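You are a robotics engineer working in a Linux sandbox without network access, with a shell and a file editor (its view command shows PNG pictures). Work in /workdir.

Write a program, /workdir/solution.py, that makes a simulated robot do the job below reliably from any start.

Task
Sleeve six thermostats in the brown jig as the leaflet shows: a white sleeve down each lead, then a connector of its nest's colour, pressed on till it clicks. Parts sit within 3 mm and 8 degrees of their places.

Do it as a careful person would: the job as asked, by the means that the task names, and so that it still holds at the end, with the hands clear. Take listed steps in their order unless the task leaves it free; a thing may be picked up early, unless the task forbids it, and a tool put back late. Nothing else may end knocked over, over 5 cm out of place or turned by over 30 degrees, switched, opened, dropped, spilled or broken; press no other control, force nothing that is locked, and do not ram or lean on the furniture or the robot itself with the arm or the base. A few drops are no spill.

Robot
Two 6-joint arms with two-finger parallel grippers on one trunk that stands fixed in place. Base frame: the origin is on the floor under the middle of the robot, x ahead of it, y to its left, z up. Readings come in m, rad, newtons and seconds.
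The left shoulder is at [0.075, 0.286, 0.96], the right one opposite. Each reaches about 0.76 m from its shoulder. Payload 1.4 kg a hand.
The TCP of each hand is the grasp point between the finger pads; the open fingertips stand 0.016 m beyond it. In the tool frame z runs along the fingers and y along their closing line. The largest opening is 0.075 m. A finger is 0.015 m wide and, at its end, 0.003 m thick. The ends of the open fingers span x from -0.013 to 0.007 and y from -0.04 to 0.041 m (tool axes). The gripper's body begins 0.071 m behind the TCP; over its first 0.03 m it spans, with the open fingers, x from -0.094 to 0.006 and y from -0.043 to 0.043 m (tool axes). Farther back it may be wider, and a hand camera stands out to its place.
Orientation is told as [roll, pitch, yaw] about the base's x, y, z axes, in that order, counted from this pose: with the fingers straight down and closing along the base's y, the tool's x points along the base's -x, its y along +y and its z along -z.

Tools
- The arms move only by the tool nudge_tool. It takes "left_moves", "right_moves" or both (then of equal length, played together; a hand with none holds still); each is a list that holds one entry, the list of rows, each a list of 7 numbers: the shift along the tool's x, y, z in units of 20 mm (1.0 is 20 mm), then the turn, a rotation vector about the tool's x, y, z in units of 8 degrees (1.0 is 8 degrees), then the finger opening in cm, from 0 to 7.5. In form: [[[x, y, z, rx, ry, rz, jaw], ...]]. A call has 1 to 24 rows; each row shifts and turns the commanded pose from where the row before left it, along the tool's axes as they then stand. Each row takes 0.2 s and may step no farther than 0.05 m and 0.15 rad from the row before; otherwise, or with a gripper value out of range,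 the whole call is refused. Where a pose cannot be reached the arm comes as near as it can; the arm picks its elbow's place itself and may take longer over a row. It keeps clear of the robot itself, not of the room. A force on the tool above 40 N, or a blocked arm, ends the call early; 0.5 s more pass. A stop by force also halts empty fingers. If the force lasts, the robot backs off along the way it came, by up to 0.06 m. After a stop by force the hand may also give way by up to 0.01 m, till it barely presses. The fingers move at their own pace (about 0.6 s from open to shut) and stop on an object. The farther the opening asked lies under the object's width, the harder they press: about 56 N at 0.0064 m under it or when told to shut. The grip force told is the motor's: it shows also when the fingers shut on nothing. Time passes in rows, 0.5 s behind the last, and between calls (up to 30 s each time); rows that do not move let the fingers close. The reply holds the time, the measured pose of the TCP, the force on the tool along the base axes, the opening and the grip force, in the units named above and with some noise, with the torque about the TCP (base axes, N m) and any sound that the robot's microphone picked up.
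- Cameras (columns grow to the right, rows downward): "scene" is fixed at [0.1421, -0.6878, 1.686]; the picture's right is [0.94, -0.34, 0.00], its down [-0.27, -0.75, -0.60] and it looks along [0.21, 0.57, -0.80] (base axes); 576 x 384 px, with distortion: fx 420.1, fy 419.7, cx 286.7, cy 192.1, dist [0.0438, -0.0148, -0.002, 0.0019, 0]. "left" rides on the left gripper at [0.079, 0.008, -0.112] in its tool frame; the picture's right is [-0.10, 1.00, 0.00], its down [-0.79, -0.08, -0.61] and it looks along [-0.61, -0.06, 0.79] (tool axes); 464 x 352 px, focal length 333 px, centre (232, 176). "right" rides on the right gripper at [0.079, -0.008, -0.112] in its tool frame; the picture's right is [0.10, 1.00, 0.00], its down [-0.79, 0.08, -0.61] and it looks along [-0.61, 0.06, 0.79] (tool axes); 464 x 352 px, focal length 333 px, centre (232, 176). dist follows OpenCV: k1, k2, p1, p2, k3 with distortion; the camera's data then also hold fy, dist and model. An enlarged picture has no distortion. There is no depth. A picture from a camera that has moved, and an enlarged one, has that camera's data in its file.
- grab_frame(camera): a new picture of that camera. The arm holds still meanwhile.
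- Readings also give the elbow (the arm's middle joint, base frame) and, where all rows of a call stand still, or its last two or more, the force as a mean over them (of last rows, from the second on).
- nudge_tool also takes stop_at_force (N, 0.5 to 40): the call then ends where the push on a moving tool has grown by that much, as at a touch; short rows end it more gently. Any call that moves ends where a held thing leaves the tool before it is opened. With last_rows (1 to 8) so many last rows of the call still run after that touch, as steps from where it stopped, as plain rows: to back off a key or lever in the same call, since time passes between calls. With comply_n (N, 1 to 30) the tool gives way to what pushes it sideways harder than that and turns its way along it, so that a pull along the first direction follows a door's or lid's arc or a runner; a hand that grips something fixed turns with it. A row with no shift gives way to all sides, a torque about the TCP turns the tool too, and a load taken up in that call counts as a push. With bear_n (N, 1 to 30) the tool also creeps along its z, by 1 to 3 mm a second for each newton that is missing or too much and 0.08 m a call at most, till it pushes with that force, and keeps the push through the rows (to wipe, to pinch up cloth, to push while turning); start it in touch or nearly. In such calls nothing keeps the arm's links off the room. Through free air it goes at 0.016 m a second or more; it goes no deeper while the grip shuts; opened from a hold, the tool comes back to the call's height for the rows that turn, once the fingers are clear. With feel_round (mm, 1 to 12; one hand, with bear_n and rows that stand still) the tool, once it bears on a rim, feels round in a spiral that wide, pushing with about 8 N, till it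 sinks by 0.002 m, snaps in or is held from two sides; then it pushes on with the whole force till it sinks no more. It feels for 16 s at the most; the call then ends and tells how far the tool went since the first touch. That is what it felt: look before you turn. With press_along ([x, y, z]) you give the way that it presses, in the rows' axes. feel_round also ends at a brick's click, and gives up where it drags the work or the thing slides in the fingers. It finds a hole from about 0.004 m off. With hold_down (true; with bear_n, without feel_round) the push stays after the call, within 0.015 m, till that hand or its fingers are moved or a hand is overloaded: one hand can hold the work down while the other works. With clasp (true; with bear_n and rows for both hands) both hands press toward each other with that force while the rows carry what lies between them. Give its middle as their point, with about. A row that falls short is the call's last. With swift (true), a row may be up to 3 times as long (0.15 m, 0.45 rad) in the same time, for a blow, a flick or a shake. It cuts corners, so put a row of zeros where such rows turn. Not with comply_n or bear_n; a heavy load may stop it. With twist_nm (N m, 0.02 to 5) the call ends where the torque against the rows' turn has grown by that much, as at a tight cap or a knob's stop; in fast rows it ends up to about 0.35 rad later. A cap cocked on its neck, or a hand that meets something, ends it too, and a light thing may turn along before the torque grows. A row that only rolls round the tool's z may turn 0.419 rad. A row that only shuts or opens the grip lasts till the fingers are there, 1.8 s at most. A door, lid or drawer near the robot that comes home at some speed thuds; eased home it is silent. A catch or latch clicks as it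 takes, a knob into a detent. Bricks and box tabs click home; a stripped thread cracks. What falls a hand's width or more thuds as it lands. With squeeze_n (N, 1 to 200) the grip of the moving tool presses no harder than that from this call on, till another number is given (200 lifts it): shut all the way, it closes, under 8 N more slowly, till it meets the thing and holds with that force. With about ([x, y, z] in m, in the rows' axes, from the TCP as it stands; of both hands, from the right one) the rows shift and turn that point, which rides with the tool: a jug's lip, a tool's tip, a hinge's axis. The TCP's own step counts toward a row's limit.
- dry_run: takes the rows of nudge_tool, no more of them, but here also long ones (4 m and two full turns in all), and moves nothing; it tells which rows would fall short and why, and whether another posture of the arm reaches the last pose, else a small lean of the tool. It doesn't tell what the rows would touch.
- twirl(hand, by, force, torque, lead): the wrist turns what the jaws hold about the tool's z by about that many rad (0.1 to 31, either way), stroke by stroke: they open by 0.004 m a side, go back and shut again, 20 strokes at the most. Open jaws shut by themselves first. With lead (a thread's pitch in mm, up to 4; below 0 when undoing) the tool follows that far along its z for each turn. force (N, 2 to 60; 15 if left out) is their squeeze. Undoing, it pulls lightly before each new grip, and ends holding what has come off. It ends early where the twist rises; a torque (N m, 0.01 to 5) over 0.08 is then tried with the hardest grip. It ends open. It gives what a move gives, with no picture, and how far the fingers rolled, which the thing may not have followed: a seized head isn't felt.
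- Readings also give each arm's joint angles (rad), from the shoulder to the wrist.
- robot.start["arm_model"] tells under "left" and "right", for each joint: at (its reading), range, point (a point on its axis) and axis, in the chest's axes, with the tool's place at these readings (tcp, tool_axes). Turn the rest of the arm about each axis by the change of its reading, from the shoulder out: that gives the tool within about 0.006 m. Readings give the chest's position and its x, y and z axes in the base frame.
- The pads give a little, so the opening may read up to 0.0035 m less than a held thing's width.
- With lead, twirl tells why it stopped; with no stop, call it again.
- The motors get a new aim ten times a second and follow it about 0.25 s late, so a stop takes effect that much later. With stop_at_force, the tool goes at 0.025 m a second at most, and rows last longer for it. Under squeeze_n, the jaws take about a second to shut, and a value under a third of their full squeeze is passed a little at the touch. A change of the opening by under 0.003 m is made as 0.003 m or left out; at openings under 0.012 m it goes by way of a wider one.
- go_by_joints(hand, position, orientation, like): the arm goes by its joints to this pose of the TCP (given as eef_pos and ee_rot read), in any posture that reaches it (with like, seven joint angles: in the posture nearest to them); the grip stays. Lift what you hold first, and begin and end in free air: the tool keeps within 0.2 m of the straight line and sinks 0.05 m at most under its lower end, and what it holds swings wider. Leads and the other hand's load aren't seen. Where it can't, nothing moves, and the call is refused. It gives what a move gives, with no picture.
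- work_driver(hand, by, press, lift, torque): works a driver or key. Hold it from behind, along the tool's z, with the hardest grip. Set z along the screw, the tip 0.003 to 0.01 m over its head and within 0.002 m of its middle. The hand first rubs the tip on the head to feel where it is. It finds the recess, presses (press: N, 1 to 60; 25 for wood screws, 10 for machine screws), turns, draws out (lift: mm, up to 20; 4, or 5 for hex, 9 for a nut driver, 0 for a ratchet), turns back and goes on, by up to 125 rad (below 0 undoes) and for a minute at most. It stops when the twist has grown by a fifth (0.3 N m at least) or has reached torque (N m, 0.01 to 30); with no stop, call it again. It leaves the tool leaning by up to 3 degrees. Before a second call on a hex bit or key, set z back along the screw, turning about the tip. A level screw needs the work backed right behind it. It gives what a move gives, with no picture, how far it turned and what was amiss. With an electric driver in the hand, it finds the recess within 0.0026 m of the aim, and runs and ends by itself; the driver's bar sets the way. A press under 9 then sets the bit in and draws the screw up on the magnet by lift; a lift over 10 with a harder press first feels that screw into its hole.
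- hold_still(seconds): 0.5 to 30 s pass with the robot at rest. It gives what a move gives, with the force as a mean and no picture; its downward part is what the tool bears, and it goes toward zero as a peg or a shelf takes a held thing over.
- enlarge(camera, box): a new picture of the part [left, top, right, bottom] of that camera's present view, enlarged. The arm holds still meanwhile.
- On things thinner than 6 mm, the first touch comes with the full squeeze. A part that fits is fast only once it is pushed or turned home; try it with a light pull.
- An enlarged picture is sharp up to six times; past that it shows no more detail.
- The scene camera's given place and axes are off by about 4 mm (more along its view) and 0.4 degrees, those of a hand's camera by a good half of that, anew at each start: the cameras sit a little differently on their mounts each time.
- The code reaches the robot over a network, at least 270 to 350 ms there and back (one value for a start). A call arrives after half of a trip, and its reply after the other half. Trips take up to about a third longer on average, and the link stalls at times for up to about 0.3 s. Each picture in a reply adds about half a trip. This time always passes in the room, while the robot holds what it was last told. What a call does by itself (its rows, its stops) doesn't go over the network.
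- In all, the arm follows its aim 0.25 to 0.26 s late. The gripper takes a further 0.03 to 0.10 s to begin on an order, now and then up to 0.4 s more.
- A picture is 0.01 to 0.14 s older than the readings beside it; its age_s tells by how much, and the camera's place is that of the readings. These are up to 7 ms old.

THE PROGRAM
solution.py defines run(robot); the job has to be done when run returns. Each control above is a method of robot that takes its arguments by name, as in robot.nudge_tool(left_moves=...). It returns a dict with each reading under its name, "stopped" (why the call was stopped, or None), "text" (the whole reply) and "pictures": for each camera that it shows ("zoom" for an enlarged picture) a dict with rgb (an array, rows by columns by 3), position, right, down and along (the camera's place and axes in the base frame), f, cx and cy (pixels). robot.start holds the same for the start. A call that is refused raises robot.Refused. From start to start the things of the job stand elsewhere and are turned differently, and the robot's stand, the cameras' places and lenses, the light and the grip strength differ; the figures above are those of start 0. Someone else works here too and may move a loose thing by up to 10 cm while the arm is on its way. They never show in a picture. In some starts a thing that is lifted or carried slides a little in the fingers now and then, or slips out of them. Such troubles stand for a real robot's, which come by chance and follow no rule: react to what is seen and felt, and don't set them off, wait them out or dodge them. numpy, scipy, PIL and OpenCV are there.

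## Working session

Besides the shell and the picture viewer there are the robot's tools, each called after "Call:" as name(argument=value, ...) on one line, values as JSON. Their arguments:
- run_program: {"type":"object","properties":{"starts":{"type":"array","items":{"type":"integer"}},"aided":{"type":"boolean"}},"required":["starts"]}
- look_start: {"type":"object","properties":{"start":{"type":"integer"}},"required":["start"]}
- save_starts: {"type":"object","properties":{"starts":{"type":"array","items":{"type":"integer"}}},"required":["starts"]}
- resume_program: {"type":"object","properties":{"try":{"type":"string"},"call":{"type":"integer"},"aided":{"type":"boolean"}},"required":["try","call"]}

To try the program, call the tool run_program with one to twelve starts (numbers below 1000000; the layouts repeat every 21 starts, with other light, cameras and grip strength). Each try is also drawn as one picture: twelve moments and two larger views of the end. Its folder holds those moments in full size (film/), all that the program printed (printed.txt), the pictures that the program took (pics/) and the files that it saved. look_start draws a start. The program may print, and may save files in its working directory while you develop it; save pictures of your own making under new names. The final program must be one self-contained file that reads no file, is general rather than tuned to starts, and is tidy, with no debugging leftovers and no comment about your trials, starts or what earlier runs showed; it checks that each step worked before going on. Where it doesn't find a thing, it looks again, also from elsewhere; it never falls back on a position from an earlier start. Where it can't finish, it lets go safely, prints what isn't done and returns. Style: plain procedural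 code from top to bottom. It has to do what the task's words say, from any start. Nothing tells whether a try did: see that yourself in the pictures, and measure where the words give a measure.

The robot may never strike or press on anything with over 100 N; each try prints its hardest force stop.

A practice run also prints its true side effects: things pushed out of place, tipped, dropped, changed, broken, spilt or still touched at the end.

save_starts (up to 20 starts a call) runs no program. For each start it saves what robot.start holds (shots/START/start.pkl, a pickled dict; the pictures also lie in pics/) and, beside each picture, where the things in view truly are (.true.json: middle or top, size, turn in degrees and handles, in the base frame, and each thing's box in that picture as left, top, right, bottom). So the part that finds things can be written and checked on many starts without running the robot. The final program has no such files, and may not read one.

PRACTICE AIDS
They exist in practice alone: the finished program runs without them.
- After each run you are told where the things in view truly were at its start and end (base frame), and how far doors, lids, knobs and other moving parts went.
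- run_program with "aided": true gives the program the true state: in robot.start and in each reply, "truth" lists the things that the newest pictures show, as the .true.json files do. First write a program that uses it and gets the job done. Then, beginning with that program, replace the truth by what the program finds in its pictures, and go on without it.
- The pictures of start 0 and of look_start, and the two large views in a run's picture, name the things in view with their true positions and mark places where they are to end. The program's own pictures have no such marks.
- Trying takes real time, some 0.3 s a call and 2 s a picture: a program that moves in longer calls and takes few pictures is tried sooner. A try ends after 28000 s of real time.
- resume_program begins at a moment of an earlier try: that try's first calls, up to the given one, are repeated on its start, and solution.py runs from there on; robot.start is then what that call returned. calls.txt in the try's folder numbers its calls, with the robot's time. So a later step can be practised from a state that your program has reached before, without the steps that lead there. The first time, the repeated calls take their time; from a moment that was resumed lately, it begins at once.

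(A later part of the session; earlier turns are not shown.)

```bash
cd /workdir; cat src/70_handle.py
```

```text
# ---------------------------------------------------------------- handling

RODS = dict(thermostat=[((0, 0, 9), (0, 0, 93), 2.5), ((-11, 4.5, 4.5), (11, 4.5, 4.5), 4.5), ((-11, -4.5, 4.5), (11, -4.5, 4.5), 4.5)],
            sleeve=[((0, 0, 2), (0, 0, 64), 2.5)],
            connector=[((0, 0, 3.5), (0, 0, 16), 4.5), ((0, 0, 16), (0, 0, 24), 2.2)])


def rods_of(part):
    return [(*placed(part["frame"], np.array([a, b]) * MM), radius * MM) for a, b, radius in RODS[part["kind"]]]


def grip_of(tool, part):
    """A part's frame as the tool has it. A round part is taken to have its x on the side to which the fingers point."""
    inverse = np.swapaxes(tool[1], -1, -2)
    axes = inverse @ part["frame"][1]
    if part["kind"] != "thermostat":
        y = unit(np.cross(axes[..., 2], (1e-3, 0, 1)))
        axes = np.stack([np.cross(y, axes[..., 2]), y, axes[..., 2]], -1)
    return dot((part["frame"][0] - tool[0])[..., None, :], inverse), axes


def tool_for(frame, grip):
    axes = frame[1] @ np.swapaxes(grip[1], -1, -2)
    return frame[0] - dot(axes, grip[0][..., None, :]), axes


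def carried(tool, grip):
    return placed(tool, grip[0]), tool[1] @ grip[1]


def note_grip(arm, part, grip):
    part["held"], part["grip"] = arm["side"], grip
    arm["load"] = np.array([(*point, radius) for a, b, radius in rods_of(dict(part, frame=grip))
                            for point in np.linspace(a, b, int(norm(b - a) / (4 * MM)) + 2)])


def settle(arm, p, axes, within=0.5 * MM, about=None, tries=6):
    """Bring the hand exactly to a nearby pose, against the friction of the joints."""
    about = p if about is None else about
    for _ in range(tries):
        here = tool_pose(arm)
        spin = turn_of(axes @ here[1].T)
        point = placed(here, local((p, axes), about))
        if norm(about - point) < within and norm(spin) < 0.7 * DEG:
            return True
        gain = 0.9 if norm(about - point) > 3 * MM else 0.6
        if step(arm, gain * (about - point), gain * spin * (norm(spin) > 0.5 * DEG), point, rest=1)["stopped"]:
            raise Trouble("the %s hand met something" % arm["side"])
    return False


def lower(arm, point, goal, drop, pace=1.5 * MM):
    """Lower the hand by drop, keeping a point of it over the goal. Tells whether it came to bear on something.

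    A soft posture shows that by lagging behind its command, a stiff one by the force.
    """
    first, lag, forces = placed(tool_pose(arm), point)[2], np.inf, [max(arm["force"][2], 2)]
    for _ in range(int(drop / pace) + 8):
        here = placed(tool_pose(arm), point)
        if first - here[2] > drop - 0.4 * MM:
            return False
        down = min(pace, max(drop - first + here[2], 1 * MM))
        if step(arm, 0.5 * flat(goal - here) - down * UP, rest=1)["stopped"]:
            return True
        behind = arm["reading"][0][2] - arm["aim"][0][2]
        log("   lower", (placed(tool_pose(arm), point) - goal) / MM, behind / MM, arm["force"]) #dbg
        if behind > max(lag, 0.5 * MM) + 3 * MM or arm["force"][2] > max(np.median(forces), 2) + 7:
            return True
        lag = min(lag, behind)
        forces.append(arm["force"][2])
    return True


def ease_off(arm):
    """Take most of the push out of a hand that bears on something."""
    step(arm, arm["reading"][0] - arm["aim"][0], rest=1)


def wiggle(arm, about, radius, twist):
    """Stir the commanded pose round in a spiral that opens and closes again."""
    p, axes = arm["aim"]
    lever = tool_pose(arm)[0] - about
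    poses = []
    for i in range(1, 23):
        size = min(i / 8, 1, (22 - i) / 6)
        spin = yawed(size * twist * np.sin(i * 0.6))
        poses.append((p + size * radius * yawed(i * 0.95)[:, 0] + spin @ lever - lever, spin @ axes))
    return play(arm, poses, 1)


def in_own_view(arm, point):
    return in_picture(camera_of(arm), project(camera_of(arm), point), 25)


def line_up(arm, part, grip, above):
    """Look at a part from just before the grasp and bring the fingers exactly round it."""
    kind, along = part["kind"], 0 if stands(part) else 2
    for _ in range(3):
        before, quality = part["frame"], 0
        if shows_colour(part) and in_own_view(arm, middle_of(part)):
            view = look_closely(arm, middle_of(part), 0.075)
            frame, quality, margin = fit_either_way([unhidden(view, part)], part, across_sight(view, part), 5 * MM)
            if frame[1][:, along] @ before[1][:, along] < 0 and (margin < 0.03 or quality < 0.8) or frame[1][2, 2] < -0.7:
                frame = reversed_frame(dict(part, frame=frame))
        if quality < 0.55 and kind != "connector":
            spot, axis = placed(before, local(before, tool_for(before, grip)[0])[2] * UP), before[1][:, 2]
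            view = look_closely(arm, spot, 0.07)
            radius = SLEEVE_RADIUS if kind == "sleeve" else LEAD_RADIUS
            toward_camera = axis if not stands(part) and grip[1][0, 2] > 0 else -axis
            _, aside, quality = find_rod(view, spot + 20 * MM * toward_camera, spot, radius, 7 * MM, 2 * MM)
            frame = (before[0] + aside * across_view(view, spot, -toward_camera), before[1])
        log("  line up", world.get("shots"), (frame[0] - before[0]) / MM if quality else "", quality) #dbg
        if quality < 0.5 and kind == "connector" and out_of_sight(camera_of(arm)["pose"][0], part).any():
            frame = before
        elif quality < 0.5:
            raise Trouble("the %s is not between the fingers" % kind)
        part["frame"] = frame
        if frame[1][:, along] @ before[1][:, along] < np.cos(20 * DEG):
            raise Trouble("the %s lies otherwise than was thought" % kind)
        p, axes = tool_for(frame, grip)
        off = norm(flat(p - tool_pose(arm)[0]))
        settle(arm, p + above * UP, axes, 0.8 * MM, tries=3)
        if off < 3.5 * MM:
            return


def grasp(part, move):
    """Close a hand on a part as planned."""
    arm, grip, (p, axes) = move["arm"], move["grip"], move["pose"]
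    part.update(frame=carried((p, axes), grip), tried=part.get("tried", []) + [axes], examined=None)
    arm["jaw"] = move["opening"]
    to_floor = p[2] - floor_under(p + 13 * MM * axes[:, 2]) - tip_depth(axes, move["opening"])
    travel(arm, p + (0 if stands(part) else 14 * MM) * UP, axes)
    line_up(arm, part, grip, 0 if stands(part) else 5 * MM)
    if not stands(part):
        p, axes = tool_for(part["frame"], grip)
        if lower(arm, np.zeros(3), p, tool_pose(arm)[0][2] - p[2] + (5 * MM if to_floor < 2 * MM else 0)):
            # What the fingertips have touched tells how far along the line of sight the part truly is.
            sight = unit(middle_of(part) - camera_of(arm)["pose"][0])
            higher = tool_pose(arm)[0][2] + 0.5 * MM - p[2] + to_floor
            shift = flat(sight) * higher * sight[2] / (0.25 + sight[2] ** 2) + higher * UP
            log("  touch", shift / MM) #dbg
            if higher > 6 * MM:
                raise Trouble("the fingers came down on top of the %s" % part["kind"])
            part["frame"] = (part["frame"][0] + shift, part["frame"][1])
            ease_off(arm)
            settle(arm, p + shift + 0.3 * MM * UP, axes, 1 * MM, tries=2)
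    set_jaw(arm, 0)
    log("shut", part["kind"], arm["opening"] / MM) #dbg
    if not move["width"] - PAD_GIVE < arm["opening"] < move["width"] + 1.5 * MM:
        set_jaw(arm, move["opening"])
        raise Trouble("the fingers did not close on the %s" % part["kind"])
    tool = tool_pose(arm)
    between = placed(part["frame"], local(part["frame"], tool[0])[2] * UP if move["width"] < CONNECTOR_LENGTH else 13 * MM * UP)
    part["frame"] = (part["frame"][0] - local(tool, between)[1] * tool[1][:, 1], part["frame"][1])
    arm["width"], part["origin"] = move["width"], part["frame"]
    note_grip(arm, part, grip_of(tool, part))


def lift(arm, part):
    """Lift a grasped part a little, and see that it has come along and how it sits in the fingers."""
    step(arm, 0.025 * UP, pace=0.004, rest=1)
    lifted = dict(part, frame=carried(tool_pose(arm), part["grip"]))
    if shows_colour(part) and in_own_view(arm, middle_of(lifted)):
        view = unhidden(look_closely(arm, middle_of(lifted), 0.09), part)
        frame, quality = fit_part([view], lifted, across_sight(view, lifted))
        log("  held", view["n"], (frame[0] - lifted["frame"][0]) / MM, quality) #dbg
        if quality > (0.6 if norm(frame[0] - lifted["frame"][0]) < 3 * MM else 0.7):
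            part["frame"] = frame
            note_grip(arm, part, grip_of(tool_pose(arm), part))
        elif part["kind"] == "thermostat" and fit_part([view], part, across_sight(view, part), 5 * MM)[1] > 0.65:
            step(arm, -0.022 * UP, pace=0.004, rest=1)
            let_go(arm, part, part["frame"])
            raise Trouble("the thermostat did not come along")


def let_go(arm, part, frame):
    """Open the fingers as wide as the things round them allow, and rise."""
    part.update(held=None, frame=frame, examined=None, detail=0, stuck=0)
    part.pop("hole", None)
    arm["load"] = None
    p, axes = tool_pose(arm)
    rising = (p + np.outer((3, 15, 35, 60), MM * UP), np.array([axes] * 4))
    set_jaw(arm, max(arm["width"] + np.array([8, 14, 22, 32]) * MM,
                     key=lambda opening: np.minimum(clearance(arm, *rising, opening)[0], 0.012).min() - 0.02 * opening))
    up = way_up(arm, tool_pose(arm), CRUISE)
    if up and way_is_free(arm, up, True):
        follow(arm, up[1:], 10 * MM)


def set_down(arm, part, frame):
    """Put a held part on the bench in this frame."""
    p, axes = tool_for(frame, part["grip"])
    travel(arm, p + 12 * MM * UP, axes)
    settle(arm, p + 6 * MM * UP, axes, 1.2 * MM, tries=3)
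    if lower(arm, part["grip"][0], frame[0], 15 * MM, 2 * MM):
        ease_off(arm)
    let_go(arm, part, frame)
```

```bash
cd /workdir; cat src/90_job.py; cat src/20_kin.py; cat src/25_room.py
```

```text
# ---------------------------------------------------------------- the job

MOST_TRIES = 7


def open_nests(kind, colour=None):
    """The nests that are ready for a part of this kind, and for a connector, of this colour."""
    return [nest for nest in range(6) if len(in_nest(nest)) == KINDS.index(kind)
            and (kind != "connector" or colour in (None, world["colours"][nest]))]


def nests_for(part):
    """The nests that will need a part like this one; all if it is one too many."""
    return [nest for nest in range(6) if not in_nest(nest, part["kind"])
            and (part["kind"] != "connector" or world["colours"][nest] == part["colour"])] or list(range(6))


def candidates(kind):
    return [part for part in loose(kind) if open_nests(kind, part.get("colour")) and part.get("fails", 0) < MOST_TRIES]


def lacking(kind):
    """Whether too few parts of this kind, or connectors of some colour, are known that may yet be fitted."""
    wanted = [world["colours"][nest] * (kind == "connector") for nest in range(6) if not in_nest(nest, kind)]
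    known = [part["colour"] if kind == "connector" else "" for part in loose(kind) if part.get("fails", 0) < MOST_TRIES]
    return any(wanted.count(colour) > known.count(colour) for colour in wanted)


def inspect(part, arm=None):
    """Look closely at a part with the hand that is given, or with the one that gets there best."""
    if part.get("fails", 0) > 2:
        part.pop("hole", None)
    how = examine_holder if "hole" in part else examine if shows_colour(part) else examine_rod
    how(arm or best_eye(middle_of(part), [part]), part)


def plan_and_take(part, plan):
    """Take a part as plan(sides) chooses, after a fresh look with the hand that does it. Returns the move, or None."""
    fresh = not part.get("examined")
    if fresh:
        inspect(part)
    move = plan(SIDES)
    if move and not (fresh and move["arm"]["side"] == part["examined"]):
        inspect(part, move["arm"])
        move = plan([move["arm"]["side"]])
    if move:
        log("TAKE", part["kind"], part.get("colour"), move["arm"]["side"], "cost", move["cost"], "pitch", pitch_of(move["pose"][1]) / DEG, "grip", local(part["frame"], move["pose"][0]) / MM, move["opening"] / MM) #dbg
        grasp(part, move)
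        lift(move["arm"], part)
    return move


def put_away(part):
    """Put a held part on a free place from which it is easy to fit; or else back where it came from; or else straight down."""
    arm = arms[part["held"]]
    part["stuck"] = part.get("stuck", 0) + 1
    if part["stuck"] > 3:
        lower(arm, np.zeros(3), tool_pose(arm)[0], 0.4, 3 * MM)
        ease_off(arm)
        let_go(arm, part, carried(tool_pose(arm), part["grip"]))
        return
    move = choose_move(part, bench_goals(part, nests_for(part)), 0.02) if part["stuck"] < 3 else None
    log("ASIDE", part["kind"], move and move["frame"][0] * 1000) #dbg
    set_down(arm, part, move["frame"] if move else part["origin"])
    if move:
        part.update(moves=part.get("moves", 0) + 1, tried=[])


def move_aside(part):
    """Move a part to a better place. Tells whether there was a way to."""
    if plan_and_take(part, lambda sides: choose_move(part, bench_goals(part, nests_for(part)), 0.02, False, sides)):
        put_away(part)
        return True
    return False


def by_the_jig(part):
    return box_gap(middle_of(part), *world["supports"][0])


def in_the_way(part):
    """Whether a connector has to be moved before the thermostats stand in the jig."""
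    if support_under(middle_of(part)) == JIG_TOP:
        return True
    if by_the_jig(part) > 0.14 or part.get("moves"):
        return False
    if not part.get("examined"):
        inspect(part)
    move = when_jig_is_full(choose_move, part, *fitting_goals(part, nests_for(part))[:2])
    return move is None or move["cost"] > 2.5


def clear_the_jig():
    """Move the connectors that lie on the jig or close by it. Returns what it costs to fill each nest before the rest are gone."""
    costs = np.zeros(6)
    for part in sorted(loose("connector"), key=by_the_jig):
        if any(part is other for other in world["parts"]) and not part.get("harmless"):
            part["hitches"] = part.get("hitches", 0) + 1
            if part["hitches"] <= MOST_TRIES:
                part["harmless"] = not in_the_way(part)
                if part["harmless"] or move_aside(part):
                    continue
                part["hitches"] -= 1
            distances = norm(flat(np.array([nest_frame(nest)[0] for nest in range(6)]) - middle_of(part)))
            on_jig = support_under(middle_of(part)) == JIG_TOP
            costs += np.where(on_jig & (distances < 30 * MM), np.inf, 6 * ramp(-distances, -0.15, -0.05))
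    return costs


def fit_next(kind):
    """Fit one more part of a kind, or bring one nearer to that. Tells whether there was one to work on."""
    costs = clear_the_jig() if kind == "thermostat" else np.zeros(6)
    if not candidates(kind) or np.isinf(costs[open_nests(kind)]).all():
        return False
    part = min(candidates(kind), key=lambda one: by_the_jig(one) + 0.3 * one.get("fails", 0) - one.get("moves", 0) * (kind == "thermostat"))
    part["fails"] = part.get("fails", 0) + 1
    nests = open_nests(kind, part.get("colour"))
    limit = np.inf if "hole" in part else 5 + 2 * part.get("moves", 0) + part["fails"] + costs[nests].min()

    def plan(sides):
        move = plan_fitting(part, nests, costs, sides=sides) if part["kind"] == kind else None
        return move if move and move["cost"] < limit else None

    if plan_and_take(part, plan):
        fit(part, nests, costs)
    elif part["kind"] == kind and "hole" not in part and move_aside(part):
        part["fails"] -= 0.5
    return True


def empty_the_hands():
    """After a mishap, put down what is held. What has slipped out right over its nest may have dropped into place."""
    for part in [part for part in world["parts"] if part.get("held")]:
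        arm = arms[part["held"]]
        foot = carried(tool_pose(arm), part["grip"])[0]
        below = [nest for nest in open_nests(part["kind"], part.get("colour")) if norm(flat(lead_tip(nest) - foot)) < 8 * MM]
        if "nest" in part:
            leave_fitted(part, part["nest"])
        elif arm["load"] is not None:
            put_away(part)
        elif below:
            log("LOST over its nest", part["kind"], foot * 1000) #dbg
            leave_fitted(part, below[0])
        else:
            log("LOST", part["kind"], foot * 1000) #dbg
            forget(part)
            let_go(arm, part, (flat(foot) + TABLE * UP, np.eye(3)))


def search(kind):
    """Look for missing parts: in the holder, then with the scene camera, then all over the bench with the hands' cameras,
    beginning where the last one got lost. Tells whether they were found."""
    log("SEARCH", kind) #dbg
    last = ([world["jig"][0]] + [middle_of(part) for part in world["forgotten"] if part["kind"] == kind])[-1]
    places = placed(world["jig"], grid((-0.24, -0.12, 0, 0.12, 0.27), (-0.4, -0.2, 0, 0.2, 0.38), TABLE - JIG_TOP)).reshape(-1, 3)
    checked = []

    def look_over(views):
        if kind in PALE:
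            follow_streaks(views, kind, checked)

    if kind == "sleeve":
        attempt(recount_sleeves)
    if lacking(kind):
        attempt(look_over, survey())
    for place in sorted([flat(last) + TABLE * UP, *places], key=lambda one: norm(one - last)):
        if lacking(kind) and room_gap((place + 0.03 * UP)[None], world["parts"])[0] > 0:
            attempt(lambda: look_over([go_and_look(best_eye(place), place, elevation=55 * DEG)]))
    return not lacking(kind)


def attempt(function, *arguments):
    """Tells whether a step went through."""
    try:
        function(*arguments)
        return True
    except Trouble as trouble:
        log("TROUBLE:", trouble) #dbg
        print("A step failed:", trouble)
        return False


def next_step(progress):
    """Do what is most pressing: clear up after a mishap, check what was just fitted, look for what is missing, or fit more.

    progress counts for each kind how often it was sought in vain.
    """
    empty_the_hands()
    while world["doubted"]:
        nest = world["doubted"].pop()
        if in_nest(nest):
            verify(nest)
    slack = [part for nest in range(6) for part in in_nest(nest, "connector") if not part["good"] and part["fails"] < MOST_TRIES]
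    missing = [kind for kind in KINDS if lacking(kind) and progress[kind] < 1]
    kinds = [kind for kind in KINDS if open_nests(kind) and progress[kind] < 3]
    if kinds and kinds[0] != progress.get("stage"): progress["stage"] = kinds[0]; checkpoint(kinds[0]) #dbg
    if slack:
        press_again(slack[0])
    elif missing or kinds:
        if missing or not fit_next(kinds[0]):
            kind = (missing or kinds)[0]
            progress[kind] += 1
            progress[kind] -= 0.8 * search(kind)
    elif not progress["checked"]:
        progress["checked"], world["doubted"] = True, set(range(6))
    else:
        progress["over"] = True


def do_job():
    progress = dict(dict.fromkeys(KINDS, 0), checked=False, over=False)
    for _ in range(200):
        if not progress["over"]:
            attempt(next_step, progress)


def stand_back():
    empty_the_hands()
    for arm in arms.values():
        park(arm)


def report():
    undone = ["nest %d: %s %s" % (nest + 1, kind, "not rightly fitted" if in_nest(nest, kind) else "missing")
              for nest in range(6) for kind in KINDS if not any(part["good"] for part in in_nest(nest, kind))]
    print("Not done: " + "; ".join(undone) if undone else "All six thermostats are sleeved and have their connectors.")


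def run(robot):
    wake_up(robot)
    steps = [(calibrate_hand, arm) for arm in arms.values()] + [(find_bench,), (survey,)] + [(true_up, arm) for arm in arms.values()]
    if all(any(attempt(*one) for _ in range(3)) for one in steps):
        do_job()
    any(attempt(stand_back) for _ in range(4))
    report()


# ---------------------------------------------------------------- kinematics

def new_arm(side, start):
    model = start["arm_model"][side]
    moving = [0, 1, 3, 4, 5, 6]
    chest = np.array(start["chest position"])
    points = np.array(model["point"])[moving] + chest
    axes = unit(np.array(model["axis"])[moving])
    tcp = np.array(model["tcp"]) + chest
    frame = Rotation.from_matrix(np.array(model["tool_axes"]).T).as_matrix()
    wrist = points[4] + axes[4] * dot(points[5] - points[4], axes[4])
    arm = dict(side=side, base=flat(points[0]) + UP * points[1][2], wrist=frame.T @ (wrist - tcp),
               links=(norm(flat(points[1] - points[0])), norm(points[2] - points[1]),
                      norm(points[3] - points[2]), norm(wrist - points[3])),
               jaw=0.075, load=None, errors=np.zeros(len(ERROR_SPREAD)), sightings=[], slack=0.0, parked=0, parking=False,
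               shift=np.zeros(3), white=np.ones(3))
    across = np.cross(UP, unit(flat(wrist - arm["base"])))
    senses = np.sign(dot(axes, np.array([UP, across, across, across, np.cross(wrist - points[3], across), frame[:, 2]])))
    limits = (np.array(model["range"])[moving] - np.array(model["at"])[moving][:, None]) * senses[:, None]
    arm["limits"] = np.sort(limits + posture(arm, tcp, frame)[0][:, None], axis=1)
    # With the hand turned square to the arm, two joints line up and the wrist swings wildly.
    arm["limits"][4] = arm["limits"][4].clip(-80 * DEG, 80 * DEG)
    camera = start["pictures"][side]
    lens = frame.T @ np.stack([camera["right"], camera["down"], camera["along"]], 1)
    arm["mount"] = (local((tcp, frame), camera["position"]), Rotation.from_matrix(lens).as_matrix())
    return arm


def posture(arm, p, axes):
    """Joint angles for tool poses, how far each is beyond the arm's length, and where the joints lie."""
    reach, upper, fore, link = arm["links"]
    wrist = p + axes @ arm["wrist"]
    out = unit(flat(wrist - arm["base"]))
    across = np.cross(UP, out)
    z = axes[..., 2]
    ahead = unit(z - dot(z, across)[..., None] * across)
    knuckle = wrist - link * ahead
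    shoulder = arm["base"] + reach * out
    u, v = dot(knuckle - shoulder, out), (knuckle - shoulder)[..., 2]
    bend = np.arccos(np.clip((u * u + v * v - upper ** 2 - fore ** 2) / (2 * upper * fore), -1, 1))
    lift = np.arctan2(u, v) - np.arctan2(fore * np.sin(bend), upper + fore * np.cos(bend))
    pitch = np.arctan2(dot(ahead, out), ahead[..., 2]) % (2 * np.pi) - lift - bend
    pivot = np.cross(ahead, across)
    roll = np.arctan2(dot(np.cross(axes[..., 0], pivot), z), -dot(pivot, axes[..., 0]))
    angles = np.stack([heading(out), lift, bend, pitch, np.arcsin(np.clip(dot(z, across), -1, 1)), roll], -1)
    elbow = shoulder + upper * (np.sin(lift)[..., None] * out + np.cos(lift)[..., None] * UP)
    joints = dict(shoulder=shoulder, elbow=elbow, knuckle=knuckle, wrist=wrist, across=across, pivot=pivot)
    return angles, np.hypot(u, v) - upper - fore, joints


def pose_at(arm, angles):
    reach, upper, fore, link = arm["links"]
    swing, lift, bend, pitch, side, roll = angles
    out = np.array([np.cos(swing), np.sin(swing), 0.0])
    across = np.cross(UP, out)
    along = [np.sin(a) * out + np.cos(a) * UP for a in np.cumsum([lift, bend, pitch])]
    z = np.cos(side) * along[2] + np.sin(side) * across
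    x = turn(z * roll) @ np.cross(across, along[2])
    axes = np.stack([x, np.cross(z, x), z], 1)
    wrist = arm["base"] + reach * out + upper * along[0] + fore * along[1] + link * along[2]
    return wrist - axes @ arm["wrist"], axes


def joint_room(arm, p, axes):
    """Angle that is left to the nearest joint stop; below zero out of reach."""
    angles, beyond, _ = posture(arm, p, axes)
    room = np.minimum(angles - arm["limits"][:, 0], arm["limits"][:, 1] - angles).min(-1)
    return np.minimum(room, -beyond * 12)


# ---------------------------------------------------------------- keeping clear

# The robot itself keeps the links of one arm this much farther from the other arm than their size asks.
LINK_MARGIN = 0.03
PARKING_SWINGS = (0.9, 1.6)


def parked_pose(arm, swing):
    return pose_at(arm, [np.sign(arm["base"][1]) * swing, -0.5, 1.9, 1.2, 0, 0])


def finger_balls(opening):
    """Balls (x, y, z, radius) that fill the two fingers, in the tool's frame; ever more amply toward their roots."""
    balls = []
    for z, ample in ((14.5, 1), (11, 1), (6, 1.05), (0, 1.15), (-7, 1.3), (-15, 1.4), (-24, 1.45), (-34, 1.45), (-46, 1.45), (-60, 1.4)):
        thick = 2.7 + 0.23 * (16 - z)
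        back = -6 - 1.1 * (16 - z) + 0.7 * thick
        for x in np.linspace(7 - thick / 2, back, int((7 - back) / max(thick, 4.5)) + 2):
            balls += [(x, s * (opening / MM + thick) / 2, z, ample * thick / 2) for s in (-1, 1)]
    return np.array(balls) * MM


def hand_balls(arm):
    balls = [(x, y, -86, 19) for x in (-8, -32, -56, -80) for y in (-32, -11, 11, 32)]
    balls += [(-44, 0, z, 34) for z in (-115, -145, -175)]
    beside = arm["mount"][0][1] / MM
    balls += [(x, beside, -124, 9) for x in (0, 11, 22, 33, 44, 55, 66)] + [(85, beside, -121, 21)]
    return np.array(balls) * MM


def arm_balls(arm, p, axes):
    """Middles and radii of the balls that fill the hand and the links, for several poses."""
    hand = hand_balls(arm)
    joints = posture(arm, p, axes)[2]
    links = [joints["wrist"] + 0.05 * joints["pivot"], joints["wrist"]]
    links += [joints["knuckle"] + t * (joints["elbow"] - joints["knuckle"]) for t in (0, 0.25, 0.5, 0.75, 1)]
    links += [(joints["elbow"] + joints["shoulder"]) / 2]
    middles = np.concatenate([p[:, None] + hand[:, :3] @ axes.transpose(0, 2, 1), np.stack(links, 1)], 1)
    return middles, np.r_[hand[:, 3], np.array([50, 38, 48, 42, 42, 42, 55, 45]) * MM]


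def box_gap(points, frame, low, high):
    inside = local(frame, points)
    out = np.maximum(np.array(low) - inside, inside - np.array(high))
    return norm(np.maximum(out, 0)) + np.minimum(out.max(-1), 0)


def rod_gap(points, a, b, radius):
    t = np.clip((points - a) @ (b - a) / max(dot(b - a, b - a), 1e-12), 0, 1)
    return norm(points - a - t[..., None] * (b - a)) - radius


def room_gap(points, spare=()):
    """Distance from points to the bench and to what stands on it, but for the parts to be spared."""
    gap = points[..., 2] - TABLE
    for box in world["boxes"]:
        gap = np.minimum(gap, box_gap(points, *box))
    low = points[..., 2] < TABLE + 0.2
    some, least = points[low], gap[low]
    for part in world["parts"]:
        if not part.get("held") and not any(part is other for other in spare):
            if len(some) and norm(flat(some - part["frame"][0])).min() < 0.15:
                for rod in rods_of(part):
                    least = np.minimum(least, rod_gap(some, *rod))
    gap[low] = least
    return gap


def clearance(arm, p, axes, opening, spare=(), alone=False):
    """Free room round the fingers with their load, and round the rest of the arm, for several poses.

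    With alone, the other arm is taken to be parked.
    """
    p, axes = np.reshape(p, (-1, 3)), np.reshape(axes, (-1, 3, 3))
    fingers = finger_balls(opening)
    if arm["load"] is not None:
        fingers = np.vstack([fingers, arm["load"]])
    tips = p[:, None] + fingers[:, :3] @ axes.transpose(0, 2, 1)
    middles, radii = arm_balls(arm, p, axes)
    near = (room_gap(tips, spare) - fingers[:, 3]).min(1)
    far = (room_gap(middles, spare) - radii).min(1)
    own = rod_gap(middles[:, :-3], arm["base"] - 0.07 * UP, arm["base"], 0.05) - radii[:-3]
    shoulder, elbow = (posture(arm, p, axes)[2][name][:, None] for name in ("shoulder", "elbow"))
    for t in (0.3, 0.55, 0.8):
        hand = norm(middles[:, :-8] - shoulder - t * (elbow - shoulder)) - radii[:-8] - 0.04
        far = np.minimum(far, hand.min(1))
    far = np.minimum(far, own.min(1))
    other = other_arm(arm)
    if not alone:
        return near, np.minimum(far, arms_gap(arm, p, axes, opening, other, tool_pose(other)) - 0.01)
    close = norm(flat(p - other["base"])) < 0.45
    if close.any():
        gap = arms_gap(arm, p[close], axes[close], opening, other, parked_pose(other, PARKING_SWINGS[-1]))
        far[close] = np.minimum(far[close], gap - 0.02)
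    return near, far


def arms_gap(arm, p, axes, opening, other, other_pose):
    def balls(which, at, turned, jaw):
        middles, radii = arm_balls(which, at, turned)
        fingers = np.array([(x, s * (jaw / MM / 2 + 6), z, r) for s in (-1, 1)
                            for x, z, r in ((0, 4, 14), (-14, -22, 24), (-12, -52, 22), (-46, -46, 24), (-80, -62, 20))]) * MM
        tips = at[:, None] + fingers[:, :3] @ turned.transpose(0, 2, 1)
        radii[-6:] += LINK_MARGIN
        return np.concatenate([middles, tips], 1), np.r_[radii, fingers[:, 3]]

    mine, my_radii = balls(arm, np.reshape(p, (-1, 3)), np.reshape(axes, (-1, 3, 3)), opening)
    theirs, their_radii = balls(other, other_pose[0][None], other_pose[1][None], other["jaw"])
    return (norm(mine[:, :, None] - theirs[0]) - my_radii[:, None] - their_radii).min((1, 2))


def lowest_point(arm, p, axes):
    p, axes = np.reshape(p, (-1, 3)), np.reshape(axes, (-1, 3, 3))
    balls = np.vstack([finger_balls(arm["jaw"]), hand_balls(arm)] + [arm["load"]] * (arm["load"] is not None))
    return (p[:, None, 2] + axes[:, 2] @ balls[:, :3].T - balls[:, 3]).min(1)


def other_arm(arm):
    return arms["left" if arm["side"] == "right" else "right"]
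```

```bash
cd /workdir; cat src/75_fit.py
```

```text
# ---------------------------------------------------------------- fitting the parts

# How far the joints give under a torque (rad per N m): at their motors, which the readings show, and beyond them.
MOTOR_GIVE = 1 / np.array([350, 350, 350, 13, 13, 13])
HIDDEN_GIVE = np.array([1.2, 1.2, 1.2, 5, 5, 5]) * 1e-3


def in_nest(nest, *kinds):
    return [part for part in world["parts"] if part.get("nest") == nest and (part["kind"] in kinds or not kinds)]


def post_watcher(part, nest, unlike):
    """Bring the free hand's camera to where it sees the work at a nest from the side, or else make way for the scene camera.

    Returns the watch: the arm whose camera it is (None for the scene camera) and its line of sight. None if no camera can see.
    """
    arm = arms[part["held"]]
    watcher, spot = other_arm(arm), work_spots(part["kind"], nest)[0]
    watcher["jaw"] = WATCHING_JAW
    for number, (_, pose) in zip(range(65), watch_poses(arm, part, nest, tool_pose(arm), unlike)):
        if np.sqrt(number) % 1 == 0 and find_way(watcher, pose):
            travel(watcher, *pose)
            return dict(arm=watcher, sight=unit(spot - camera_of(watcher)["pose"][0]))
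    park(watcher)
    if (np.isfinite(watching_cost(world["scene"][0], arm, part, nest, tool_pose(arm))[0])
            and not blocked(world["scene"][0], spot, balls_of(watcher, tool_pose(watcher), WATCHING_JAW)).any()):
        return dict(arm=None, sight=unit(spot - world["scene"][0]))
    return None


def measure_thermostat(arm, watch, part):
    """Find where the held thermostat is over the jig. Its lead can only tilt between the pads."""
    tool = tool_pose(arm)
    foot, axes = carried(tool, part["grip"])
    closing = tool[1][:, 1]
    part["frame"] = (foot, turn(np.cross(axes[:, 2], unit(axes[:, 2] - (axes[:, 2] @ closing) * closing))) @ axes)
    views = [look_closely(who, middle_of(part), 0.125) for who in [arm] + ([watch["arm"]] if watch else [])]
    views = [unhidden(view, part) for view in views if not view["arm"] or locate_camera(view, 1 * DEG)]
    tool = tool_pose(arm)
    part["frame"] = (placed(tool, part["grip"][0]), part["frame"][1])
    ways = freedom(5 * MM * np.eye(3), [0.03 * closing, 0.2 * UP])
    frame, quality = fit_part(views, part, ways, 5 * MM) if len(views) > 1 else (None, 0)
    if quality < 0.7 and views:
        frame, quality = max((fit_part([view], part, across_sight(view, part), 5 * MM) for view in views), key=lambda fit: fit[1])
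    log("  thermostat", [view["n"] for view in views], frame and (frame[0] - part["frame"][0]) / MM, frame and turn_of(frame[1] @ part["frame"][1].T) / DEG, quality) #dbg
    if quality < 0.55:
        raise Trouble("the thermostat in the hand could not be made out")
    part["frame"] = frame
    note_grip(arm, part, grip_of(tool, part))


def seat(arm, watch, part, nest):
    """Put the held thermostat into its nest."""
    foot, axes = nest_frame(nest)
    for _ in range(4):
        before = carried(tool_pose(arm), part["grip"])
        measure_thermostat(arm, watch, part)
        over = foot + 8 * MM * UP
        settle(arm, *tool_for((over, axes), part["grip"]), about=over, tries=4)
        if norm(flat(part["frame"][0] - before[0])) < 1.2 * MM and norm(flat(part["frame"][0] - foot)) < 4 * MM:
            break
    for radius in (2 * MM, 3 * MM, 0):
        lower(arm, part["grip"][0], foot, 14 * MM)
        if not radius or placed(tool_pose(arm), part["grip"][0])[2] < foot[2] + 1.5 * MM:
            break
        wiggle(arm, foot, radius, 2.5 * DEG)
        ease_off(arm)
    ease_off(arm)
    measure_thermostat(arm, watch, part)
    off, spin = part["frame"][0] - foot, turn_of(part["frame"][1] @ axes.T)
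    log("seated?", off / MM, spin / DEG) #dbg
    if norm(flat(off)) > 2.5 * MM or off[2] > 3 * MM or norm(spin) > 6 * DEG:
        raise Trouble("the thermostat did not go into its nest")


def find_sleeved_lead(view, sleeve_top, top):
    """How far a lead that comes out of a sleeve lies aside, and how clearly it shows. Either may be lost in its background."""
    side = across_view(view, top)

    def lead(near, reach):
        _, aside, clear = find_rod(view, sleeve_top + near * side + 1 * MM * UP, top + near * side, LEAD_RADIUS, reach, 0.5 * MM)
        return near + aside, clear

    def sleeve(near, reach):
        _, aside, clear = find_rod(view, sleeve_top + near * side - 30 * MM * UP, sleeve_top + near * side, SLEEVE_RADIUS, reach, 1 * MM)
        return near + aside, clear

    by_lead, by_sleeve = lead(0, 6 * MM), sleeve(0, 6 * MM)
    inner, outer = max((by_lead, sleeve(by_lead[0], 1 * MM)), (lead(by_sleeve[0], 1 * MM), by_sleeve),
                       key=lambda pair: pair[0][1] + pair[1][1])
    log("      sleeved", np.array(inner) / (MM, 1), np.array(outer) / (MM, 1)) #dbg
    return inner if inner[1] > min(outer[1], 0.55) else outer


def lead_correction(view, kind, tip, foot):
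    """The shift that puts a picture's camera right, told by where a lead shows in it under a part's foot."""
    top, ends = tip + (min(foot[2] - tip[2], 0) - 2 * MM) * UP, []
    if kind == "connector":
        ends.append((tip - (LEAD_TOP - SLEEVE_FOOT - SLEEVE_LENGTH) * UP, SLEEVE_RADIUS))
        aside, clear = find_sleeved_lead(view, ends[0][0], top)
    else:
        _, aside, clear = find_rod(view, top - 30 * MM * UP, top, LEAD_RADIUS, 6 * MM, 1 * MM)
    log("    lead", view["n"], aside / MM, clear) #dbg
    if clear < 0.45:
        raise Trouble("the lead does not show")
    shift = -aside * across_view(view, tip)
    if foot[2] - tip[2] > 1 * MM + CONNECTOR_RADIUS * np.tan(np.arcsin(unit(view["pose"][0] - tip)[2])) * (kind == "connector"):
        ends.append((tip - 0.8 * MM * UP, LEAD_RADIUS))
    for end, radius in ends:
        _, below, plain = find_end(shifted(view, shift), (end, turn([np.pi, 0, 0])), radius, 8 * MM, (0.9 * MM, 6 * MM))
        log("      end", radius / MM, below / MM, plain) #dbg
        if plain > 0.45:
            return shift + below * UP
    return shift


def shifted(view, shift):
    return dict(view, pose=(view["pose"][0] + shift, view["pose"][1]))


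def measure_over(arm, watch, part, tip, reach):
    """Find by two cameras where the held sleeve or connector is, as measured from a lead. Returns by how much it was off."""
    frame, kind = carried(tool_pose(arm), part["grip"]), part["kind"]
    axis = frame[1][:, 2]
    radius, length = (SLEEVE_RADIUS, 22 * MM) if kind == "sleeve" else (CONNECTOR_RADIUS, 7 * MM)
    views = [look_closely(who, (tip + frame[0]) / 2 - 5 * MM * UP, 0.1) for who in (arm, watch["arm"])]
    if "shift" not in watch:
        watch["shift"] = lead_correction(views[1], kind, tip, frame[0])
    ways, misses, leans = [], [], []
    for view in (shifted(views[0], lead_correction(views[0], kind, tip, frame[0])), shifted(views[1], watch["shift"])):
        side = across_view(view, tip)
        beside, above, quality = find_end(view, frame, radius, min(length, 8 * MM), (reach, (2 if kind == "sleeve" else 1.3) * reach))
        foot, lean = frame[0] + beside * side + above * axis, 0
        if kind == "sleeve" or view["arm"] is not arm:
            low, high, clear = find_rod(view, foot + 0.5 * MM * axis, foot + length * axis, radius, 2 * MM, 0.25 * length)
            if clear > 0.5:
                beside, lean = beside + low, (high - low) / length
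        log("  over", view["n"], "part", beside / MM, above / MM, lean / DEG, quality) #dbg
        if quality < (0.55 + 0.15 * ramp(abs(lean), 4 * DEG, 10 * DEG) if kind == "sleeve" else 0.5):
            raise Trouble("the end of the %s does not show" % kind)
        upward = np.cross(unit(tip - view["pose"][0]), side)
        ways += [side, 0.1 * upward]
        misses += [beside, 0.1 * above * (upward @ axis)]
        leans += [lean if kind == "sleeve" else np.clip(lean * ramp(abs(lean), 0.5 * DEG, 4 * DEG), -6 * DEG, 6 * DEG), 0]
    shift = np.linalg.lstsq(ways, misses, rcond=None)[0]
    spin = np.cross(axis, np.linalg.lstsq(ways, leans, rcond=None)[0])
    part["frame"] = (frame[0] + shift, turn(spin) @ frame[1])
    note_grip(arm, part, grip_of(tool_pose(arm), part))
    log("  foot", (part["frame"][0] - tip) / MM, part["frame"][1][:2, 2] / DEG) #dbg
    return norm(flat(shift))


def upright_over(arm, part, foot):
    """The tool pose near the present one in which the held part stands upright at foot."""
    frame = carried(tool_pose(arm), part["grip"])
    return tool_for((foot, turn(np.cross(frame[1][:, 2], UP)) @ frame[1]), part["grip"])


def start_on_lead(arm, watch, part, tip, depth):
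    """Bring the held part's lower end over a lead's tip and down onto it."""
    if watch is None:
        raise Trouble("no second camera can see the lead")
    over = tip + 4 * MM * UP
    for number in range(5):
        surprise = measure_over(arm, watch, part, tip, (4 if number else 9) * MM)
        settle(arm, *upright_over(arm, part, over), 0.6 * MM, about=over, tries=4)
        if number and surprise < 1.3 * MM:
            break
    else:
        raise Trouble("the cameras do not agree on where the %s is" % part["kind"])
    lower(arm, part["grip"][0], tip, placed(tool_pose(arm), part["grip"][0])[2] - tip[2] + depth)
    measure_over(arm, watch, part, tip, 5 * MM)
    off = part["frame"][0] - tip
    log("on lead?", off / MM) #dbg
    if norm(flat(off)) > dict(sleeve=2.5, connector=4)[part["kind"]] * MM or off[2] > dict(sleeve=-3.5, connector=-1)[part["kind"]] * MM:
        raise Trouble("the %s did not go onto the lead" % part["kind"])


def thread(arm, watch, part, nest):
    """Slide the held sleeve down a lead, as far as the hand can go."""
    tip = lead_tip(nest)
    start_on_lead(arm, watch, part, tip, 9 * MM)
    p, axes = tool_pose(arm)
    drops = np.linspace(0, part["frame"][0][2] - fitted_frame("sleeve", nest)[0][2] - 4 * MM, 15)
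    path = (p - drops[:, None] * UP, np.array([axes] * len(drops)))
    near, far = clearance(dict(arm, load=None), *path, 0.016, [part] + in_nest(nest))
    free = np.cumprod((near > 2 * MM) & (far > 3 * MM) & (joint_room(arm, *path) > 0.03)).sum()
    lower(arm, part["grip"][0], tip, max(drops[free - 1] if free else 0, 12 * MM), 7 * MM)


def give_under_push(arm, point, give):
    """Shift of a point of the hand, and the hand's turn, by which the joints give when it pushes down with one newton."""
    tool = tool_pose(arm)
    basis = error_basis(arm, *tool)[:, :6]
    basis[:3] += np.cross(basis[3:].T, point - tool[0]).T
    return basis @ (give * -basis[2])


def press(arm, watch, part, nest):
    """Press the held connector down its lead till it clicks, keeping it straight as the arm gives."""
    tip = lead_tip(nest)
    foot, push, sunk, resting, clicked, on_the_tip = part["frame"][0], 3.0, 0.0, 0, False, False
    part["nest"] = nest
    hidden_before, strayed = give_under_push(arm, foot, HIDDEN_GIVE) * push, np.zeros(3)
    while push < 36 and resting < 2 and norm(flat(foot - tip)) < 5 * MM and not (on_the_tip and push > 10):
        frame = carried(tool_pose(arm), part["grip"])
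        more = 1 if norm(flat(foot - tip)) > 3 * MM else 4 if arm["force"][2] < 20 else 3
        hidden_now = give_under_push(arm, frame[0], HIDDEN_GIVE) * push - hidden_before
        axis = turn(-hidden_now[3:]) @ frame[1][:, 2]
        ahead = give_under_push(arm, frame[0], MOTOR_GIVE + HIDDEN_GIVE) * more
        if norm(arm["aim"][0] + ahead[:3] - arm["reading"][0]) > 0.088:
            break
        reply = step(arm, ahead[:3] + flat(tip - frame[0] + hidden_now[:3] - strayed) - sunk * UP,
                     ahead[3:] + 0.7 * np.cross(axis, UP), frame[0], pace=0.004, rest=2)
        clicked = clicked or "snap" in reply["text"] or "click" in reply["text"]
        if reply["stopped"]:
            break
        push += more
        guess = placed(tool_pose(arm), part["grip"][0]) - give_under_push(arm, foot, HIDDEN_GIVE)[:3] * push + hidden_before[:3]
        guess, height, quality = flat(guess + strayed) + (foot[2] - 2 * MM) * UP, foot[2], 0
        if watch:
            view = shifted(look_closely(watch["arm"], tip - 5 * MM * UP, 0.1), watch["shift"])
            beside, above, quality = find_end(view, (guess, np.eye(3)), CONNECTOR_RADIUS, 6 * MM, (3.5 * MM, 6 * MM))
            if quality > 0.45:
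                strayed += beside * across_view(view, tip)
                guess, height = guess + beside * across_view(view, tip), guess[2] + above
        sunk, foot = max(foot[2] - height, 0), flat(guess) + height * UP
        on_the_tip = not clicked and quality > 0.45 and foot[2] > tip[2] - 3.2 * MM and push < 12
        resting += clicked or foot[2] < tip[2] - CONNECTOR_DEPTH + 1 * MM
        log("  press", world.get("shots"), push, (foot - tip) / MM, strayed / MM, quality, arm["force"], norm(arm["aim"][0] - arm["reading"][0]) / MM) #dbg
        if clicked and foot[2] < tip[2] - CONNECTOR_DEPTH + 1.5 * MM:
            break
    unloaded = upright_over(arm, part, tip + (foot[2] - tip[2] - 1 * MM) * UP)
    play(arm, straight(arm["aim"], reading_for(arm, *unloaded), 0.008, 0.04), 1)
    settle(arm, *upright_over(arm, part, flat(tip) + placed(tool_pose(arm), part["grip"][0])[2] * UP), 1.2 * MM, tries=3)
    if on_the_tip or not clicked and foot[2] < tip[2] - CONNECTOR_DEPTH - 4 * MM:
        del part["nest"]
        raise Trouble("the connector is on the lead's tip or beside it")
    part["clicked"] = clicked


def fit(part, nests, costs):
    """Fit a held part at one of these nests and let it go."""
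    arm, kind, grip, failures = arms[part["held"]], part["kind"], part["grip"], []
    while len(failures) < (8 if kind == "sleeve" else 4):
        move = plan_fitting(part, nests, costs, failures)
        if move is None:
            break
        nest, watch = move["nest"], None
        log("FIT", kind, nest, move["cost"], pitch_of(move["over"][1]) / DEG) #dbg
        try:
            travel(arm, *move["over"])
            world["doubted"].add(nest)
            watch = post_watcher(part, nest, [failure["watch"]["sight"] for failure in failures if failure["watch"]])
            if kind == "thermostat":
                seat(arm, watch, part, nest)
            elif kind == "sleeve":
                thread(arm, watch, part, nest)
            else:
                start_on_lead(arm, watch, part, lead_tip(nest), 6 * MM)
                press(arm, watch, part, nest)
        except Trouble as trouble:
            log("TROUBLE in fit:", trouble) #dbg
            if "nest" in part or arm["load"] is None:
                raise
            failures.append(dict(move, watch=watch))
            step(arm, max(move["over"][0][2] - tool_pose(arm)[0][2], 0) * UP, pace=0.004, rest=1)
            note_grip(arm, part, grip)
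        else:
            return leave_fitted(part, nest)
    raise Trouble("the %s could not be fitted" % kind)


def leave_fitted(part, nest):
    """Let go of a part that is in its nest or on its lead, and have it checked."""
    part.update(nest=nest, good=False)
    world["doubted"].add(nest)
    let_go(arms[part["held"]], part, fitted_frame(part["kind"], nest))


def press_again(part):
    """Take hold of a connector that is on its lead but not home, and press it anew."""
    part["fails"] += 1
    move = choose_move(part, fitting_goals(part, [part["nest"]])[0], 0)
    if move is None:
        raise Trouble("the connector cannot be reached on its lead")
    log("PRESS AGAIN", part["nest"], move["arm"]["side"]) #dbg
    go_and_look(move["arm"], middle_of(part), in_nest(part["nest"]), elevation=40 * DEG)
    grasp(part, move)
    press(move["arm"], None, part, part["nest"])
    leave_fitted(part, part["nest"])


def as_it_should_be(view, part):
    """Whether a picture shows a fitted part in its place; None if it does not show it at all."""
    foot, axes = fitted_frame(part["kind"], part["nest"])
    if part["kind"] == "sleeve":
        sleeve, lead = (find_rod(view, foot + 8 * MM * UP, foot + 58 * MM * UP, radius, 3 * MM, 2 * MM)[2]
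                        for radius in (SLEEVE_RADIUS, LEAD_RADIUS))
        log("  verify sleeve", view["n"], sleeve, lead) #dbg
        return sleeve > max(lead - 0.03, 0.5) or None
    ways = ON_LEVEL if part["kind"] == "thermostat" else freedom([5 * MM * across_view(view, foot), 8 * MM * UP])
    frame, quality = fit_part([unhidden(view, part)], dict(part, frame=(foot, axes)), ways, 6 * MM)
    log("  verify", part["kind"], view["n"], (frame[0] - foot) / MM, turn_of(frame[1] @ axes.T)[2] / DEG, quality, part.get("clicked")) #dbg
    if quality < 0.5:
        return None
    if part["kind"] == "thermostat":
        return norm(frame[0] - foot) < 2.8 * MM and norm(turn_of(frame[1] @ axes.T)) < 7 * DEG
    part["frame"] = (foot + (frame[0] - foot)[2] * UP, axes)
    return norm(flat(frame[0] - foot)) < 4 * MM and frame[0][2] - foot[2] < (4 if part.get("clicked") else 2.2) * MM


def verify(nest):
    """Look at the part that was fitted last at a nest, from more sides if it does not look right, and note what is amiss."""
    part = max(in_nest(nest), key=lambda one: KINDS.index(one["kind"]))
    target, elevation = middle_of(part), (60 if part["kind"] == "thermostat" else 35) * DEG
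    sights, verdicts = [], []
    while len(sights) < 3 and not any(verdicts):
        arm = best_eye(target, in_nest(nest), sights, elevation)
        go_and_look(arm, target, in_nest(nest), sights, elevation=elevation)
        view = look_closely(arm, target, 0.13)
        if part["kind"] == "thermostat":
            locate_camera(view, 1 * DEG)
        sights.append(unit(target - view["pose"][0]))
        verdicts.append(as_it_should_be(view, part))
    part["good"] = any(verdicts)
    log("VERIFIED" if part["good"] else "AMISS", part["kind"], nest, verdicts) #dbg
    if not part["good"] and part["kind"] == "thermostat":
        del part["nest"]
    elif all(verdict is None for verdict in verdicts):
        forget(part)
```

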